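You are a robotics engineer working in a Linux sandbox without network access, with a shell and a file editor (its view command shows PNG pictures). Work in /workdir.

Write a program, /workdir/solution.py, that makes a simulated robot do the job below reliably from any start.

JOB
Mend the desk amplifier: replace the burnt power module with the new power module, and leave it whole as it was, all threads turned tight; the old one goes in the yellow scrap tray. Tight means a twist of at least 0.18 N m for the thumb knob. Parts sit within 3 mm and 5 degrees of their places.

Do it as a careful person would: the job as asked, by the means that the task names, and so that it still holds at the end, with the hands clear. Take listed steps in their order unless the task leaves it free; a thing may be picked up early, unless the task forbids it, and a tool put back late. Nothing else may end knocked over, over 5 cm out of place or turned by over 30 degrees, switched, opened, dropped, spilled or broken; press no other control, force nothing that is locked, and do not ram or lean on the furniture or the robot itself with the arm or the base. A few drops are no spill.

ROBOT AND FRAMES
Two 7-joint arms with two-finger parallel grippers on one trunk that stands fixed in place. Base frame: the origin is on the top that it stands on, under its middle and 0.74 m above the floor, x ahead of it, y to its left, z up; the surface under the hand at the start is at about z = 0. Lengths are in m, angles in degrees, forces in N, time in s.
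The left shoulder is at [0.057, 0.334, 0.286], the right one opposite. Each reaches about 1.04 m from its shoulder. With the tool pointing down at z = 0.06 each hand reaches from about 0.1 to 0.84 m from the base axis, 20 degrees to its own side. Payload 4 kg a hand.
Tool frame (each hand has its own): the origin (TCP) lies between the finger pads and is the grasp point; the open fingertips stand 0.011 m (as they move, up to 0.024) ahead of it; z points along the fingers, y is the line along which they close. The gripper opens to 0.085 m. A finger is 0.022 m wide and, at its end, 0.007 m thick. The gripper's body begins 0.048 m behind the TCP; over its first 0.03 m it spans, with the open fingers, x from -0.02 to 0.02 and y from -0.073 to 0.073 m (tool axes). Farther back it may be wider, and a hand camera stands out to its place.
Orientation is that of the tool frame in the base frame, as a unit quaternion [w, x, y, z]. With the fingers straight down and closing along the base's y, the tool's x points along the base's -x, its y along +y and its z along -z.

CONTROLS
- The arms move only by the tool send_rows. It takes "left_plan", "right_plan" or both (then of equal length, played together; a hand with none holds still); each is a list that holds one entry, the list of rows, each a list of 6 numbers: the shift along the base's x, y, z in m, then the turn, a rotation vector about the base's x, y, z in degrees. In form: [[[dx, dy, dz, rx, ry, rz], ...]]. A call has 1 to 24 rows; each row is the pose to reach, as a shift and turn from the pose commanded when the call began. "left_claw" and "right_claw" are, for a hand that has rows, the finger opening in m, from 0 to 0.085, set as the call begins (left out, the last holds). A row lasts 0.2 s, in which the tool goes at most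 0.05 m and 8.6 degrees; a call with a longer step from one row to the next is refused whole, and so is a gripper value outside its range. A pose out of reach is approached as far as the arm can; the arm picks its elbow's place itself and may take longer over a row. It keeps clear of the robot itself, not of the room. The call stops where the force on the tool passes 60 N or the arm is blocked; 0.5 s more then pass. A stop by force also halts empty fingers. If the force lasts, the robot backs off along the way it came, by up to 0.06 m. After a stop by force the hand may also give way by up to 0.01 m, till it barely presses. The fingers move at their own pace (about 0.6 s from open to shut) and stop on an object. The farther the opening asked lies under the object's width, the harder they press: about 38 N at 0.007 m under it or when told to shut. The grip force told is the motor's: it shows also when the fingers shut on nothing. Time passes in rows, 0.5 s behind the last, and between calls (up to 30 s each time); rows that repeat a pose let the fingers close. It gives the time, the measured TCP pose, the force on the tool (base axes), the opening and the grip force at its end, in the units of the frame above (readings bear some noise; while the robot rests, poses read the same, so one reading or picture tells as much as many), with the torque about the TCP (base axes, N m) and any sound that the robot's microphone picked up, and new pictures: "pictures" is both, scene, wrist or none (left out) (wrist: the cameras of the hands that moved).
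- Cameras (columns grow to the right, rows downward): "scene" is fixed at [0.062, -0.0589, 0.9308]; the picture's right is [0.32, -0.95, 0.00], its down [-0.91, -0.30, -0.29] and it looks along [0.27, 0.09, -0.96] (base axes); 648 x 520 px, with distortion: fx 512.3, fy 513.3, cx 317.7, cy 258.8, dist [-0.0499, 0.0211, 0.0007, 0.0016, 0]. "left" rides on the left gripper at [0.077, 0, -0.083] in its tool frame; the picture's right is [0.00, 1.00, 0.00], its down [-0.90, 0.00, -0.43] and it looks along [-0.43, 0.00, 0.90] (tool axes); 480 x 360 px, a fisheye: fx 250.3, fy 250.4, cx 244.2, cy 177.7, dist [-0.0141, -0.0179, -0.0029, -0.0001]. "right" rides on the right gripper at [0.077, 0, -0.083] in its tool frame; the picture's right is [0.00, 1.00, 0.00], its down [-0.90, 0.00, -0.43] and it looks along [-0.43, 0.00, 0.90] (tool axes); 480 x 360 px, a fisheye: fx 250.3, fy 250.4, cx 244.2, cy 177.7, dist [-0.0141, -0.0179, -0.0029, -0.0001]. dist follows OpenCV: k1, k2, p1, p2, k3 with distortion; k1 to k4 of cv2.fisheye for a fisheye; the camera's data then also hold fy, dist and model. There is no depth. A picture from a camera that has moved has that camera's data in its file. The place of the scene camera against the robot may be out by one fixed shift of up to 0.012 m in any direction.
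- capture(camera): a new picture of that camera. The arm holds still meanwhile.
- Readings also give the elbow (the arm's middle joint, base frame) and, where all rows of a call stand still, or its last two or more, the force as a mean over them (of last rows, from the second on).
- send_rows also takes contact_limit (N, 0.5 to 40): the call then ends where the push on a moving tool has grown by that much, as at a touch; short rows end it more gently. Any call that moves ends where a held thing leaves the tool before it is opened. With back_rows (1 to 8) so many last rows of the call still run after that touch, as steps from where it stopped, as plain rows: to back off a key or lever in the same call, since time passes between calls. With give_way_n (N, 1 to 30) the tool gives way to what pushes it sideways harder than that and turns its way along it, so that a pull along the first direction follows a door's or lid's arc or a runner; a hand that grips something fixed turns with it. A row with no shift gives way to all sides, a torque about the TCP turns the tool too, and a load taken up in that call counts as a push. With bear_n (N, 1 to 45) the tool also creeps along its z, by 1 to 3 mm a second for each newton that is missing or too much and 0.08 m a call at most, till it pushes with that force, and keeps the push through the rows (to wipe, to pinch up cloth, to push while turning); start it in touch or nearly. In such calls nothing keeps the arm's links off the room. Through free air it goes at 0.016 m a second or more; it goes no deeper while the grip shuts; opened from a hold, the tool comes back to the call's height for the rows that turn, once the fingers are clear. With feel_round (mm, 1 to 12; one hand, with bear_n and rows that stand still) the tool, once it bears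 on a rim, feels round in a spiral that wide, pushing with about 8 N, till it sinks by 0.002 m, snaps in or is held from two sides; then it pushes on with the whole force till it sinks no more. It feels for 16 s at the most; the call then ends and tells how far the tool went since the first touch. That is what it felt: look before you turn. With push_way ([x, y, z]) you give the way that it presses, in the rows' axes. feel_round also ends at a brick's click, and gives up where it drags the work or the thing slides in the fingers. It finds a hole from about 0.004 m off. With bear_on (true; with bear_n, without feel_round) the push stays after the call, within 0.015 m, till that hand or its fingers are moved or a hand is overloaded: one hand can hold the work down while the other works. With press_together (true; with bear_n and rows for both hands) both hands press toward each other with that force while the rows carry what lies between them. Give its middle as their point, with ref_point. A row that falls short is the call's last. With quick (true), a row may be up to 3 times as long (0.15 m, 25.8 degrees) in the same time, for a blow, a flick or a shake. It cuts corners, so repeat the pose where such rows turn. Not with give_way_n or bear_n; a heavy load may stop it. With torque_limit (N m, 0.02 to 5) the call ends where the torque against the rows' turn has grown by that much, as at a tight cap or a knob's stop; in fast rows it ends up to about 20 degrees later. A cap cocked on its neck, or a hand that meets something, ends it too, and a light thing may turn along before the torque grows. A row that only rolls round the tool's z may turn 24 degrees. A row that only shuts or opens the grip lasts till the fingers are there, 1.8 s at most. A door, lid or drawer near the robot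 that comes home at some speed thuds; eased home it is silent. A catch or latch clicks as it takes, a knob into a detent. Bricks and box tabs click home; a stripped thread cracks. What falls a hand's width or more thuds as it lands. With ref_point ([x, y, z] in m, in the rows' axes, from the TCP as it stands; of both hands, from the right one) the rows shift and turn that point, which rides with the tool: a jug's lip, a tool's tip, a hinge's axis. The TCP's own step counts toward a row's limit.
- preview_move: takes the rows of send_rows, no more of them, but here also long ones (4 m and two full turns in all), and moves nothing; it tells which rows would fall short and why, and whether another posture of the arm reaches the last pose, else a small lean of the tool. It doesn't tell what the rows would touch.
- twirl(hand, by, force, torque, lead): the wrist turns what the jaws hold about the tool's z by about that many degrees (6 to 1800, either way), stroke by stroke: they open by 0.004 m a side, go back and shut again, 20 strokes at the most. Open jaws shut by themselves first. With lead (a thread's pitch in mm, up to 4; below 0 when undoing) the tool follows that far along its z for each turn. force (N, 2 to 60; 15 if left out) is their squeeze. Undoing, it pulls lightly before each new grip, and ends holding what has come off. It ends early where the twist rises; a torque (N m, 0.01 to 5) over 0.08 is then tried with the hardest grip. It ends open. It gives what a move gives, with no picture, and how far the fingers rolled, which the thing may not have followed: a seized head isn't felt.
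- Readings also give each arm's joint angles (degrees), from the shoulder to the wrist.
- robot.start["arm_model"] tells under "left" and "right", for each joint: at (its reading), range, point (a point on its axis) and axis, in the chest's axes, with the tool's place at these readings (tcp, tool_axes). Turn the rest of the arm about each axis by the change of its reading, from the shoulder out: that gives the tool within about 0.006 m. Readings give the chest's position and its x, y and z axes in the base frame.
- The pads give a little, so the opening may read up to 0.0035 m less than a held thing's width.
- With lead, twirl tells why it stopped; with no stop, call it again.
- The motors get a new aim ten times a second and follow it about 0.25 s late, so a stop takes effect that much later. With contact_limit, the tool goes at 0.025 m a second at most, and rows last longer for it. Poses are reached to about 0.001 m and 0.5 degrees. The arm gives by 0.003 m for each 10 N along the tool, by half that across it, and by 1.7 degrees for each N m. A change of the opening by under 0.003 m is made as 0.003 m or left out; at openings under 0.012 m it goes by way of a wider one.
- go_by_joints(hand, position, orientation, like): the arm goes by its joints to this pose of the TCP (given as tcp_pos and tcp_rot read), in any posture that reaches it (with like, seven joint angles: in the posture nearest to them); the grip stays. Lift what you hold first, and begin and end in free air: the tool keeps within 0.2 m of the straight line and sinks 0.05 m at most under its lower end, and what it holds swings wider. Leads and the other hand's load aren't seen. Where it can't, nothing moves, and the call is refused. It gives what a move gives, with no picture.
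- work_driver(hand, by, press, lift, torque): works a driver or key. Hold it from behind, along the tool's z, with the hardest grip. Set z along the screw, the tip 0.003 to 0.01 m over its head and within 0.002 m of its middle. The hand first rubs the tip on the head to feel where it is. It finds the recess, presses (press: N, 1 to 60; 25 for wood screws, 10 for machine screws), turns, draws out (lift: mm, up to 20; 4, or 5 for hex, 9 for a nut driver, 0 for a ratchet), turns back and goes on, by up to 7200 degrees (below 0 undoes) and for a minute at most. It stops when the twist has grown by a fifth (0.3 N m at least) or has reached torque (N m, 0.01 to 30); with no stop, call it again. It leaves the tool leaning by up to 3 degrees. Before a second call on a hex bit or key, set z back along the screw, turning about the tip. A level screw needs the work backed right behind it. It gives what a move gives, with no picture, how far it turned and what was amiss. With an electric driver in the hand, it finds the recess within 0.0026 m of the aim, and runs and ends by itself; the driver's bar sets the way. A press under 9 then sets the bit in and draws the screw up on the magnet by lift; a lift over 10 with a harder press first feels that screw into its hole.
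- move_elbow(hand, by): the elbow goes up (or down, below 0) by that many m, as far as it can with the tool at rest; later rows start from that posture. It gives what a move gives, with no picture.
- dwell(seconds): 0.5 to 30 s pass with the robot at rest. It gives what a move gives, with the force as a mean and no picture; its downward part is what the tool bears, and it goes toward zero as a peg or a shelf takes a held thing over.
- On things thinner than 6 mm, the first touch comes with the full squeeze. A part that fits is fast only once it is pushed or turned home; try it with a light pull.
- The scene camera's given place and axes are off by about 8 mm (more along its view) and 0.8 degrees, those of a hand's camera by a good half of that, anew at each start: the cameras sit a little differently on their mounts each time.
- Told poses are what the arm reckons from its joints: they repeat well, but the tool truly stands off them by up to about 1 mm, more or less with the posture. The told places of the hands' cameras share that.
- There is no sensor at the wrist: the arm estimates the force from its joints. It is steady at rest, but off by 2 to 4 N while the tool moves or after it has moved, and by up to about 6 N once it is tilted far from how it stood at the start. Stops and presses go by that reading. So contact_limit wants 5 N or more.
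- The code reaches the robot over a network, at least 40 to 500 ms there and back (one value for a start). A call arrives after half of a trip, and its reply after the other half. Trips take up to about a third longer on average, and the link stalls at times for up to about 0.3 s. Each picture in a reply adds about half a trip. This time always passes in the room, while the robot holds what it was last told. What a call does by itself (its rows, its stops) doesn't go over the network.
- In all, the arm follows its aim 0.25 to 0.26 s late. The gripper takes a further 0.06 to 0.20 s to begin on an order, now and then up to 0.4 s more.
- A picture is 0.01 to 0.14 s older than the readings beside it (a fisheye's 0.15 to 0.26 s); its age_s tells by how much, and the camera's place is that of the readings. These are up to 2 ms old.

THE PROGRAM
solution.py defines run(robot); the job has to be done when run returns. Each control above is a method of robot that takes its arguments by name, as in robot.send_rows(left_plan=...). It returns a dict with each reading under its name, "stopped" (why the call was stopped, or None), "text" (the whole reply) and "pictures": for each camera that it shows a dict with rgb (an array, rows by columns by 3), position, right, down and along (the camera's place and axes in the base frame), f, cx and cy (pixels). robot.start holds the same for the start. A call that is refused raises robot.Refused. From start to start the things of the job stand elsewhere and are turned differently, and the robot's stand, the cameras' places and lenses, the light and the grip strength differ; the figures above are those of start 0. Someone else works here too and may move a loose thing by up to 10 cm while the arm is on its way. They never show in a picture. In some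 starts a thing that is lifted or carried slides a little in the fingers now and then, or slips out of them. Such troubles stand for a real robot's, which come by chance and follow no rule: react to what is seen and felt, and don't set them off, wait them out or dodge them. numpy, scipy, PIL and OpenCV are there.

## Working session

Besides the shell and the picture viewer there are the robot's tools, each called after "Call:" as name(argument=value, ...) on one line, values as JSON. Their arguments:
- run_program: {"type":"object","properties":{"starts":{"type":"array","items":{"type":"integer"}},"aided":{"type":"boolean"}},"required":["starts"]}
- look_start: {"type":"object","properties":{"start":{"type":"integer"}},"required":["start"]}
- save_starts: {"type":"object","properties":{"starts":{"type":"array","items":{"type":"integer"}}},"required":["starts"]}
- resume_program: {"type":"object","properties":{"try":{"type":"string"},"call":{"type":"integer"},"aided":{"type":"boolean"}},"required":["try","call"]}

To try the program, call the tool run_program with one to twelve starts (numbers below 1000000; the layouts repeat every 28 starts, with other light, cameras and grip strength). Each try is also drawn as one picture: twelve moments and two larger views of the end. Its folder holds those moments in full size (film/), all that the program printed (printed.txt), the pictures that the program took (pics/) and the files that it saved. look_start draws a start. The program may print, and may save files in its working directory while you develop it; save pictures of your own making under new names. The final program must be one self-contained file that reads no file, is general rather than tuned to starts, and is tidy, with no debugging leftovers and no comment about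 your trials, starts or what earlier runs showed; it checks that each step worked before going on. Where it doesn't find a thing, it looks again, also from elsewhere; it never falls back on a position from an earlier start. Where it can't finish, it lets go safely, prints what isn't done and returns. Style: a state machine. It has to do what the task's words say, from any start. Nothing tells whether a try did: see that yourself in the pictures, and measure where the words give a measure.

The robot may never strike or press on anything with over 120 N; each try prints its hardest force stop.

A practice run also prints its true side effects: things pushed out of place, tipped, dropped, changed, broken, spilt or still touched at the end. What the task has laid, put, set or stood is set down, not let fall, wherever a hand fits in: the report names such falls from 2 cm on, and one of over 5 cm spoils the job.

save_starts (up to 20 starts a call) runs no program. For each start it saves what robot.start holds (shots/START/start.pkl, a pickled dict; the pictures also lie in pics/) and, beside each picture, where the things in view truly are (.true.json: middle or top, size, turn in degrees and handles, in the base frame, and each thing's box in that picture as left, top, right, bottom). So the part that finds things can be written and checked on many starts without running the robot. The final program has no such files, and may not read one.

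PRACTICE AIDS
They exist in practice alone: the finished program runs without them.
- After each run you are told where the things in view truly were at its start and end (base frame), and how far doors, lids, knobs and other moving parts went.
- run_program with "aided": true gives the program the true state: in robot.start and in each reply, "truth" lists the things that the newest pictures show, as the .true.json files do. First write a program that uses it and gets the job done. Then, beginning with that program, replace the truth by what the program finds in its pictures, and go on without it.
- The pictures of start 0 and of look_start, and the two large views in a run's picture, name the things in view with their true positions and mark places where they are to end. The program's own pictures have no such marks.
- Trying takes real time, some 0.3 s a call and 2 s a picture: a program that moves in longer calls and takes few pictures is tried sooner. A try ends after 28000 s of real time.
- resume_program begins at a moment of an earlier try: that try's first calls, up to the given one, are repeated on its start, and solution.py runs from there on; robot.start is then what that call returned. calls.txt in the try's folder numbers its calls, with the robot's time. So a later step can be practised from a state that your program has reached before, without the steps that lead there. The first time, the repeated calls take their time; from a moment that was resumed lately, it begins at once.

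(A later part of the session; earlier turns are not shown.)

View /workdir/tmp/m.png

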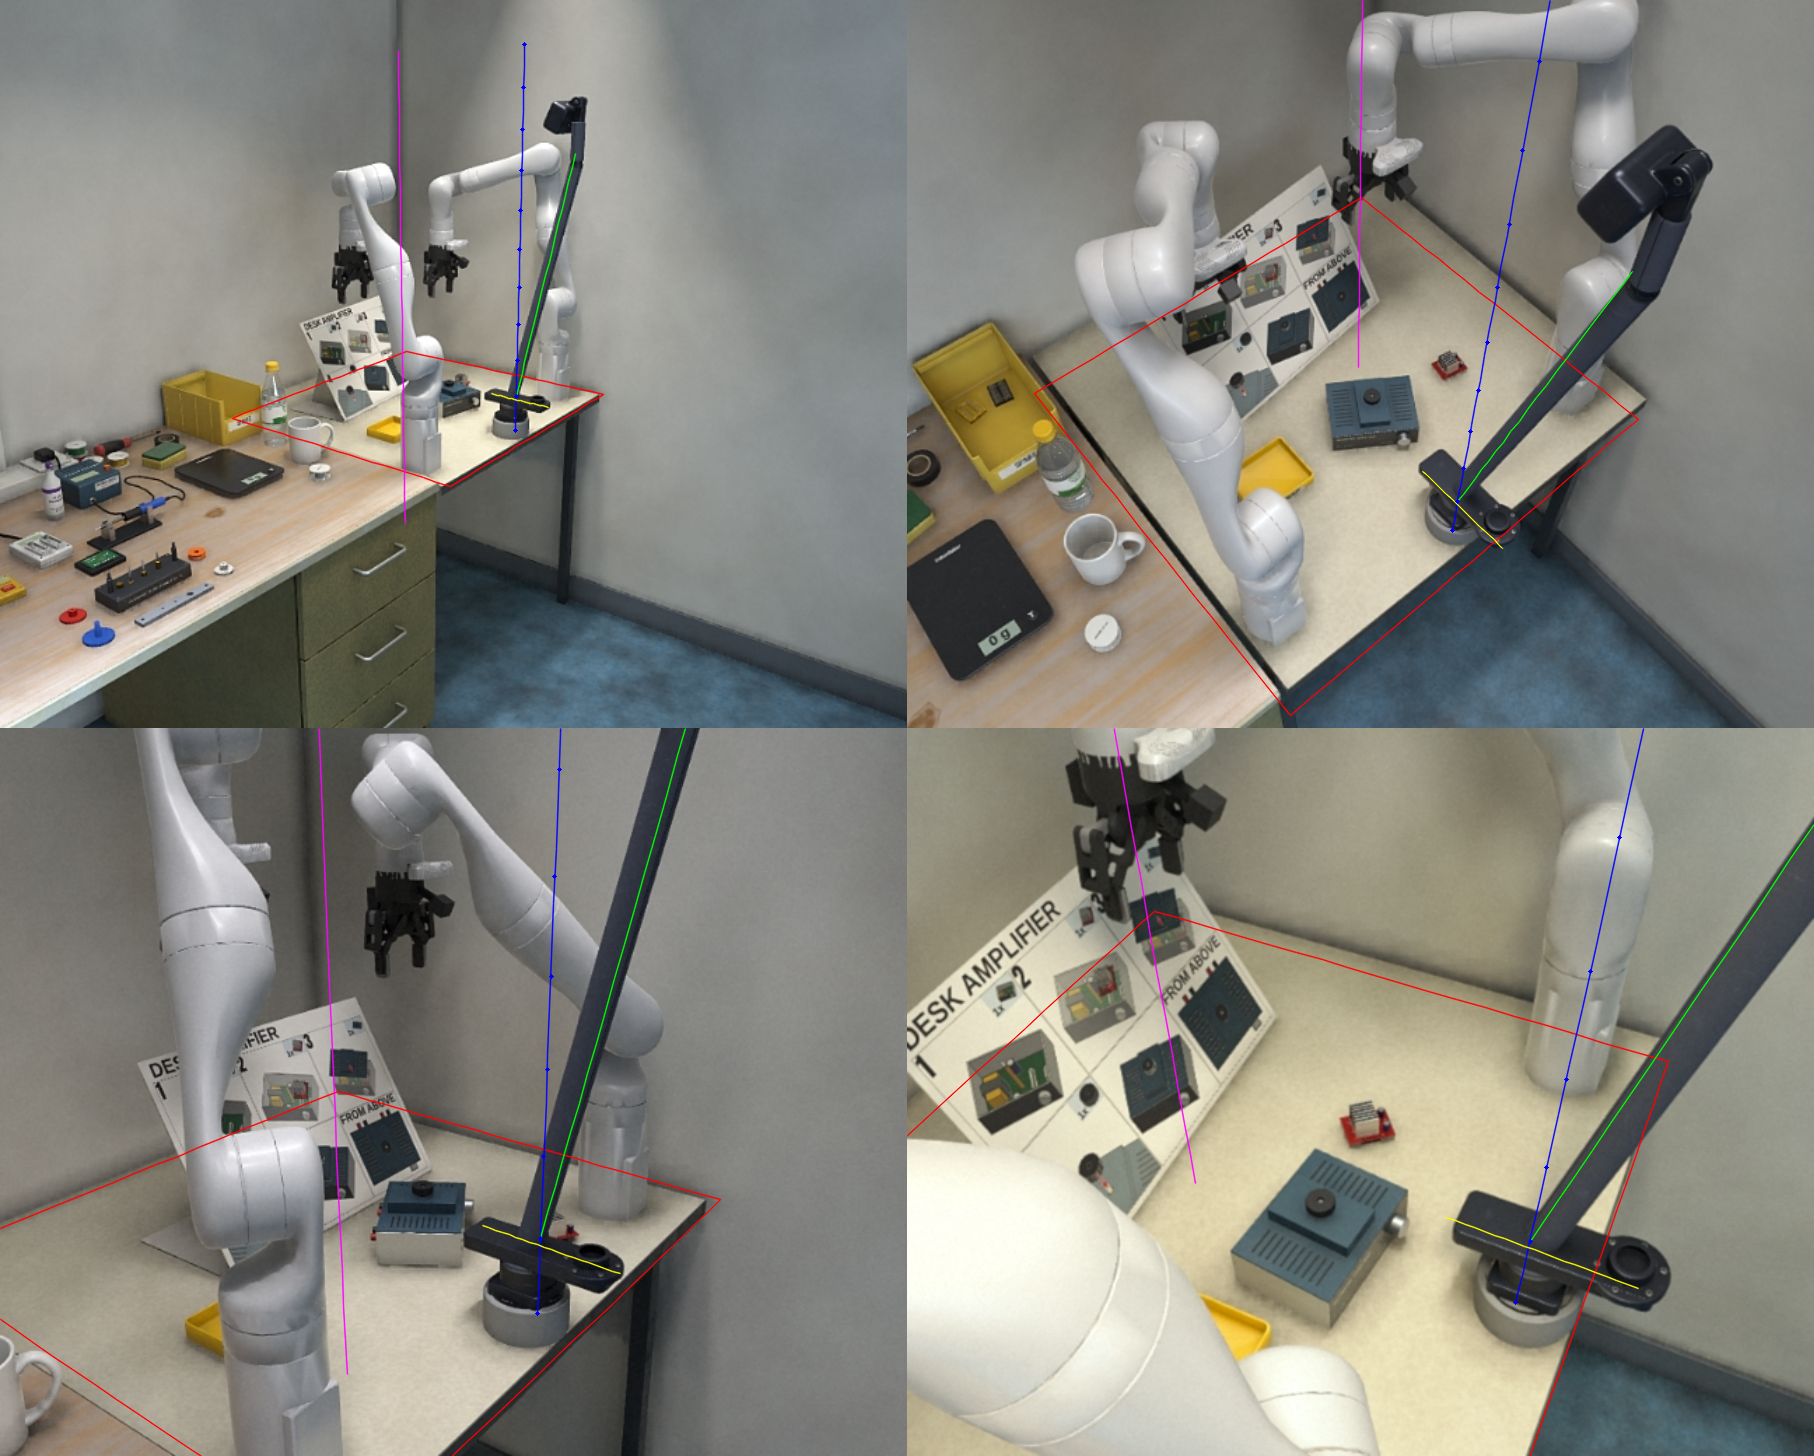

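```bash
cd /workdir; ls; ls dev; cat dev/lib0.py; cat dev/kin0.py; cat dev/cam0.py
```

```text
dev
pics
runs
shots
solution.py
start0
tmp
tools_montage.py
cam0.py
e1.py
kin0.py
lib0.py
mont.py
import numpy as np, cv2, pickle, json, math, os, time
from scipy.spatial.transform import Rotation as Rot

def q2R(q):
    return Rot.from_quat([q[1], q[2], q[3], q[0]]).as_matrix()
def R2q(R):
    x, y, z, w = Rot.from_matrix(R).as_quat()
    return [w, x, y, z]
def Rz(d):
    return Rot.from_euler('z', d, degrees=True).as_matrix()
DOWN = np.diag([-1., 1., -1.])
def down(yaw, tilt=0):
    return Rz(yaw) @ DOWN @ Rot.from_euler('y', tilt, degrees=True).as_matrix()
def yaw_of(R):
    return math.degrees(math.atan2(-R[0,1], R[1,1]))
def wrap(a):
    return (a + 180) % 360 - 180

class Bot:
    def __init__(s, robot):
        s.r = robot; s.last = robot.start; s.n = 0; s.log = []
    def note(s, rep, tag=''):
        s.last = rep
        s.log.append((tag, {k: v for k, v in rep.items()}))
        return rep
    def pose(s, h):
        return np.array(s.last[h + '_tcp_pos']), q2R(s.last[h + '_tcp_rot'])
    def show(s, h, tag=''):
        l = s.last
        print(tag, h, 't=%.1f' % l['clock'], 'pos', l[h+'_tcp_pos'], 'yaw %.1f' % yaw_of(s.pose(h)[1]), 'F', l[h+'_force'], 'T', l[h+'_ft_torque'], 'w', l[h+'_gripper_width'], l[h+'_gripper_force'], 'q', l[h+'_joint angles'], 'stop', l['stopped'])
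    def extra(s):
        keys = ('clock', 'left_', 'right_', 'chest')
        print('   >>', ' | '.join(x for x in s.last['text'].split('\n') if not x.startswith(keys)))
    def move(s, h, p, R=None, step=0.04, turn=8.0, spin=None, hold=0, **kw):
        p0, R0 = s.pose(h)
        p = p0 if p is None else np.array(p, float)
        if R is None: R = R0
        rv = Rot.from_matrix(R @ R0.T).as_rotvec(degrees=True)
        if spin is not None:
            rv = np.array([0, 0, spin], float)
        n = max(1, int(math.ceil(max(np.linalg.norm(p - p0) / step, np.linalg.norm(rv) / turn))))
        if n + hold > 24:
            f = 0.5
            s.move(h, p0 + f * (p - p0), Rot.from_rotvec(f * rv, degrees=True).as_matrix() @ R0, step, turn, **{k: v for k, v in kw.items() if k != 'pictures'})
            return s.move(h, p, R, step, turn, None, hold, **kw)
        rows = [[*((p - p0) * k / n), *(rv * k / n)] for k in range(1, n + 1)]
        rows += [rows[-1]] * hold
        rows = [[float(x) for x in r] for r in rows]
        if 'claw' in kw: kw[h + '_claw'] = kw.pop('claw')
        return s.note(s.r.send_rows(**{h + '_plan': [rows]}, **kw), 'move')
    def claw(s, h, w, n=4):
        return s.note(s.r.send_rows(**{h + '_plan': [[[0]*6]*n], h + '_claw': w}), 'claw')
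    def snap(s, cam, tag=''):
        rep = s.r.capture(camera=cam)
        keep = dict(s.last); keep.update(rep)
        s.note(keep, 'snap:' + cam + ':' + tag)
        return rep
    def save(s, name='log.pkl'):
        pickle.dump(s.log, open(name, 'wb'))
def thing(rep, name):
    tr = rep['truth']
    if isinstance(tr, dict): tr = tr.get('things', tr)
    for t in tr:
        if t['name'] == name: return t
class Kin:
    def __init__(s, start, h):
        m = start['arm_model'][h]
        c = np.array(start['chest position']); A = np.array(start['chest axes']).T
        s.q0 = np.radians(m['at']); s.lim = np.radians(m['range'])
        s.pt = np.array(m['point']) @ A.T + c
        ax = np.array(m['axis']) @ A.T; s.ax = ax / np.linalg.norm(ax, axis=1)[:, None]
        s.tcp = A @ np.array(m['tcp']) + c
        U, _, V = np.linalg.svd(A @ np.array(m['tool_axes']).T); s.R = U @ V
    def fk(s, q):
        R = np.eye(3); t = np.zeros(3); P = []; Z = []
        for i in range(7):
            P.append(R @ s.pt[i] + t); Z.append(R @ s.ax[i])
            Ri = Rot.from_rotvec(s.ax[i] * (q[i] - s.q0[i])).as_matrix()
            t = t + R @ (s.pt[i] - Ri @ s.pt[i]); R = R @ Ri
        return R @ s.tcp + t, R @ s.R, np.array(P), np.array(Z)
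    def jac(s, q):
        p, R, P, Z = s.fk(q)
        return p, R, np.vstack([np.cross(Z, p - P).T, Z.T]), P
    def track(s, q, p, R, n=30):
        p0, R0 = s.fk(q)[:2]; rv = Rot.from_matrix(R @ R0.T).as_rotvec()
        for k in range(1, n + 1):
            pk = p0 + (p - p0) * k / n; Rk = Rot.from_rotvec(rv * k / n).as_matrix() @ R0
            for it in range(2):
                a, Ra, J, _ = s.jac(q)
                e = np.r_[pk - a, Rot.from_matrix(Rk @ Ra.T).as_rotvec()]
                q = q + np.linalg.pinv(J) @ e
        return q
    def ik(s, p, R, q3=0.0):
        w = p - R[:, 2] * 0.3095
        d = w - np.array([s.pt[0][0], s.pt[0][1], 0.2858])
        L = np.linalg.norm(d); a, b = 0.4208, 0.3144
        if not 0.2 < L < a + b: return None
        q4 = math.pi - math.acos((a*a + b*b - L*L) / (2*a*b))
        q2 = math.acos(d[2] / L) - math.acos((a*a + L*L - b*b) / (2*a*L))
        q = np.array([math.atan2(d[1], d[0]) * s.ax[0][2], q2, 0, q4, 0, math.pi - q2 - q4, 0])
        R0 = s.fk(q)[1]; Z = s.fk(q)[3]
        q[6] = math.atan2(np.cross(R0[:, 0], R[:, 0]) @ Z[6], R0[:, 0] @ R[:, 0])
        for t in np.linspace(0, 1, 6):
            q[2] = math.radians(q3) * t
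            for it in range(4):
                x, Ra, J, _ = s.jac(q)
                e = np.r_[p - x, Rot.from_matrix(R @ Ra.T).as_rotvec()]
                idx = [0, 1, 3, 4, 5, 6]
                q[idx] += np.linalg.solve(J[:, idx], e)
        q = (q + math.pi) % (2 * math.pi) - math.pi
        return q
def goj(b, K, h, p, R, q3=0):
    q = K[h].ik(np.array(p, float), R, q3)
    b.note(b.r.go_by_joints(hand=h, position=[float(x) for x in p], orientation=[float(x) for x in R2q(R)], like=[float(x) for x in np.degrees(q)]))
    print('   like', np.degrees(q).round(1)); b.show(h, 'goj'); b.extra()
def T(b,*names):
    for n in names:
        t=thing(b.last,n)
        if t: print('      ',n,t['centre'],t['yaw'],t['tilt'])
def gj(b, K, h, p, R, q3=0):
    q = K[h].ik(np.array(p, float), R, q3)
    b.note(b.r.go_by_joints(hand=h, position=[float(x) for x in p], orientation=[float(x) for x in R2q(R)], like=[float(x) for x in np.degrees(q)]))
    if b.last['stopped'] or 'leant' in b.last['text']: b.show(h); b.extra()
def gq(b, K, h, qd):
    p, R = K[h].fk(np.radians(qd))[:2]
    b.note(b.r.go_by_joints(hand=h, position=[float(x) for x in p], orientation=[float(x) for x in R2q(R)], like=[float(x) for x in qd]))
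    b.show(h,'gq'); b.extra()
def project(pic, P):
    P=np.asarray(P,float)
    A=np.array([pic['right'],pic['down'],pic['along']]); c=(P-pic['position'])@A.T
    k=pic['dist']
    if pic['model']=='fisheye':
        r=np.hypot(c[...,0],c[...,1]); t=np.arctan2(r,c[...,2]); t2=t*t
        s=t*(1+t2*(k[0]+t2*(k[1]+t2*(k[2]+t2*k[3]))))/np.maximum(r,1e-9)
        x,y=c[...,0]*s,c[...,1]*s
    else:
        a,b=c[...,0]/c[...,2],c[...,1]/c[...,2]; r2=a*a+b*b; d=1+k[0]*r2+k[1]*r2*r2
        x=a*d+2*k[2]*a*b+k[3]*(r2+2*a*a); y=b*d+k[2]*(r2+2*b*b)+2*k[3]*a*b
    return np.stack([pic['cx']+pic['f']*x,pic['cy']+pic['fy']*y],-1)
```

```bash
cd /workdir; ls runs; ls runs/004_start0 | head -30; ls runs/004_start0/pics | head -50; cat shots/0/pics/*left*.true.json | head -100; ls shots/0/pics
```

```text
003_start21
004_start0
005_start0
006_start0
007_start0
008_start0
009_start0
010_start0
011_start0
012_start0
013_start0
014_start0
015_start0
016_start0
017_start0
calls.txt
film
film.png
log.pkl
pics
printed.txt
solution.py
000_left.json
000_left.png
000_right.json
000_right.png
000_scene.json
000_scene.png
003_right.json
003_right.png
006_right.json
006_right.png
008_right.json
008_right.png
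010_right.json
010_right.png
012_right.json
012_right.png
013_scene.json
013_scene.png
016_right.json
016_right.png
{"time_s": 0.0, "things": [{"name": "amplifier case", "centre": [0.247, 0.004, 0.04], "size": [0.15, 0.133, 0.08], "yaw": -78.0, "tilt": 0, "foot_top_z": [0.0, 0.08], "box": [41, -65, 161, 51]}, {"name": "amplifier lid", "centre": [0.247, 0.004, 0.055], "size": [0.15, 0.11, 0.026], "yaw": -78.0, "tilt": 0, "foot_top_z": [0.042, 0.068], "box": [17, -63, 148, 58]}, {"name": "new power module", "centre": [0.21, -0.174, 0.018], "size": [0.042, 0.054, 0.035], "yaw": -38.0, "tilt": 0, "foot_top_z": [0.0, 0.035], "box": [6, -15, 52, 42]}, {"name": "thumb knob", "centre": [0.247, 0.004, 0.075], "size": [0.028, 0.028, 0.014], "yaw": -78.0, "tilt": 0, "foot_top_z": [0.068, 0.082], "box": [53, -25, 84, 7]}, {"name": "scrap tray", "top": [0.25, 0.195, 0.004], "size": [0.114, 0.094], "yaw": -90.0}, {"name": "lid", "centre": [0.42, 0.47, 0.23], "size": [0.032, 0.032, 0.013], "yaw": -70.0, "tilt": 0, "foot_top_z": [0.224, 0.237], "box": [463, 100, 494, 144]}, {"name": "leaflet", "centre": [0.534, 0.03, 0.133], "size": [0.42, 0.193, 0.265], "yaw": -70.0, "tilt": 0, "foot_top_z": [0.0, 0.265], "box": [-8, 44, 245, 352]}, {"name": "water bottle", "centre": [0.42, 0.47, 0.127], "size": [0.064, 0.064, 0.213], "yaw": -70.0, "tilt": 0, "foot_top_z": [0.02, 0.233], "box": [360, 58, 481, 140]}, {"name": "parts bin", "centre": [0.62, 0.5, 0.083], "size": [0.15, 0.235, 0.125], "yaw": -90.0, "tilt": 0, "foot_top_z": [0.02, 0.145], "handles": [[0.506, 0.5, 0.085]], "box": [325, 138, 462, 303]}, {"name": "yellow scrap tray", "centre": [0.25, 0.195, 0.012], "size": [0.12, 0.1, 0.024], "yaw": -90.0, "tilt": 0, "foot_top_z": [0.0, 0.024], "box": [142, -58, 242, 10]}, {"name": "mug", "centre":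 [0.28, 0.48, 0.068], "size": [0.116, 0.078, 0.095], "yaw": -120.0, "tilt": 0, "foot_top_z": [0.02, 0.115], "handles": [[0.253, 0.434, 0.076]], "box": [353, -46, 468, 64]}, {"name": "yellow mini breadboard", "centre": [0.685, 0.53, 0.028], "size": [0.035, 0.046, 0.008], "yaw": -78.0, "tilt": 0, "foot_top_z": [0.024, 0.033], "box": [372, 218, 391, 240]}]}000_left.json
000_left.png
000_left.true.json
000_right.json
000_right.png
000_right.true.json
000_scene.json
000_scene.png
000_scene.true.json
```

```bash
cd /workdir; cat dev/mont.py; ls runs/004_start0/pics/*.png runs/006_start0/pics/*.png runs/007_start0/pics/*.png runs/008_start0/pics/*.png runs/009_start0/pics/*.png runs/011_start0/pics/*.png runs/013_start0/pics/*.png runs/014_start0/pics/*.png | tr '\n' ' '; python3 dev/mont.py tmp/m1.png 3 1.3 $(ls runs/004_start0/pics/*right.png | tail -n +2 | head -9)
```

```text
import sys, cv2, numpy as np
# usage: mont.py out cols scale files...
out, cols, sc = sys.argv[1], int(sys.argv[2]), float(sys.argv[3])
ims=[]
for f in sys.argv[4:]:
    im=cv2.imread(f); im=cv2.resize(im,None,fx=sc,fy=sc,interpolation=cv2.INTER_CUBIC if sc>1 else cv2.INTER_AREA)
    cv2.putText(im,f.split('/')[-1][:-4],(4,14),0,0.5,(0,0,255),1); ims.append(im)
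H=max(i.shape[0] for i in ims); W=max(i.shape[1] for i in ims)
ims=[cv2.copyMakeBorder(i,0,H-i.shape[0],0,W-i.shape[1],0) for i in ims]
while len(ims)%cols: ims.append(np.zeros_like(ims[0]))
cv2.imwrite(out,np.vstack([np.hstack(ims[i:i+cols]) for i in range(0,len(ims),cols)]))
runs/004_start0/pics/000_left.png runs/004_start0/pics/000_right.png runs/004_start0/pics/000_scene.png runs/004_start0/pics/003_right.png runs/004_start0/pics/006_right.png runs/004_start0/pics/008_right.png runs/004_start0/pics/010_right.png runs/004_start0/pics/012_right.png runs/004_start0/pics/013_scene.png runs/004_start0/pics/016_right.png runs/006_start0/pics/044_left.png runs/006_start0/pics/046_left.png runs/006_start0/pics/048_left.png runs/006_start0/pics/051_left.png runs/006_start0/pics/053_left.png runs/006_start0/pics/056_left.png runs/006_start0/pics/057_scene.png runs/006_start0/pics/060_scene.png runs/006_start0/pics/063_right.png runs/006_start0/pics/065_right.png runs/006_start0/pics/067_right.png runs/007_start0/pics/066_right.png runs/007_start0/pics/073_right.png runs/007_start0/pics/075_right.png runs/007_start0/pics/077_right.png runs/007_start0/pics/079_right.png runs/007_start0/pics/081_right.png runs/007_start0/pics/083_right.png runs/007_start0/pics/086_right.png runs/007_start0/pics/088_right.png runs/007_start0/pics/090_right.png runs/007_start0/pics/092_right.png runs/007_start0/pics/094_right.png runs/007_start0/pics/096_right.png runs/007_start0/pics/098_right.png runs/007_start0/pics/100_right.png runs/007_start0/pics/102_right.png runs/008_start0/pics/106_right.png runs/008_start0/pics/111_right.png runs/008_start0/pics/116_left.png runs/008_start0/pics/120_left.png runs/008_start0/pics/126_left.png runs/008_start0/pics/129_left.png runs/008_start0/pics/132_left.png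 runs/008_start0/pics/136_left.png runs/008_start0/pics/139_left.png runs/008_start0/pics/142_left.png runs/008_start0/pics/145_left.png runs/008_start0/pics/148_left.png runs/008_start0/pics/152_left.png runs/008_start0/pics/155_left.png runs/009_start0/pics/161_scene.png runs/009_start0/pics/165_left.png runs/009_start0/pics/168_left.png runs/009_start0/pics/171_left.png runs/009_start0/pics/175_left.png runs/009_start0/pics/178_left.png runs/009_start0/pics/181_left.png runs/009_start0/pics/184_left.png runs/009_start0/pics/186_left.png runs/009_start0/pics/188_left.png runs/009_start0/pics/190_left.png runs/009_start0/pics/193_left.png runs/009_start0/pics/195_left.png runs/011_start0/pics/279_left.png runs/011_start0/pics/284_left.png runs/011_start0/pics/286_left.png runs/011_start0/pics/288_left.png runs/011_start0/pics/290_left.png runs/011_start0/pics/292_left.png runs/011_start0/pics/294_left.png runs/011_start0/pics/375_left.png runs/013_start0/pics/415_left.png runs/013_start0/pics/417_left.png runs/013_start0/pics/419_left.png runs/013_start0/pics/421_left.png runs/013_start0/pics/423_left.png runs/013_start0/pics/425_left.png runs/013_start0/pics/427_left.png runs/013_start0/pics/429_left.png runs/013_start0/pics/431_left.png runs/013_start0/pics/433_left.png runs/013_start0/pics/435_left.png runs/013_start0/pics/484_left.png runs/014_start0/pics/490_left.png runs/014_start0/pics/492_left.png runs/014_start0/pics/494_left.png runs/014_start0/pics/496_left.png runs/014_start0/pics/498_left.png runs/014_start0/pics/500_left.png runs/014_start0/pics/547_left.png 
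```

View /workdir/tmp/m1.png

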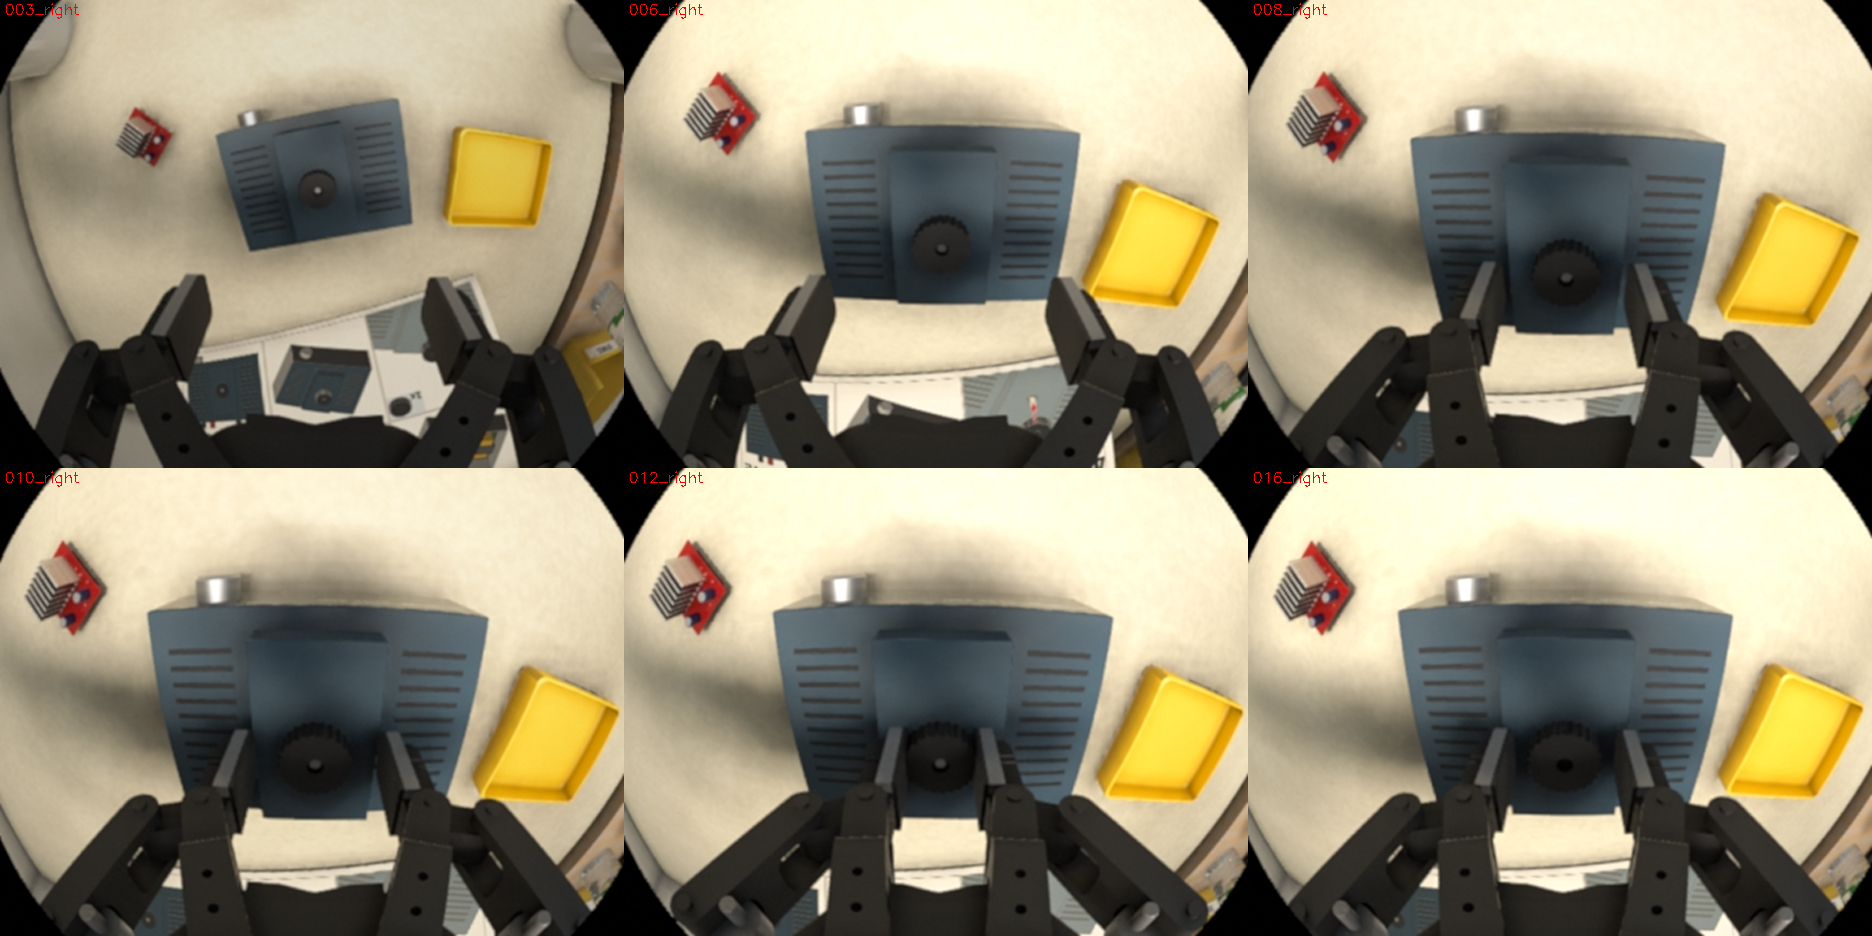

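```bash
cd /workdir; python3 dev/mont.py tmp/m1.png 4 1.0 $(ls runs/007_start0/pics/*right.png); python3 dev/mont.py tmp/m2.png 4 1.0 $(ls runs/009_start0/pics/*left.png) runs/011_start0/pics/279_left.png runs/011_start0/pics/284_left.png runs/011_start0/pics/286_left.png runs/011_start0/pics/294_left.png
```

```text
(no output)
```

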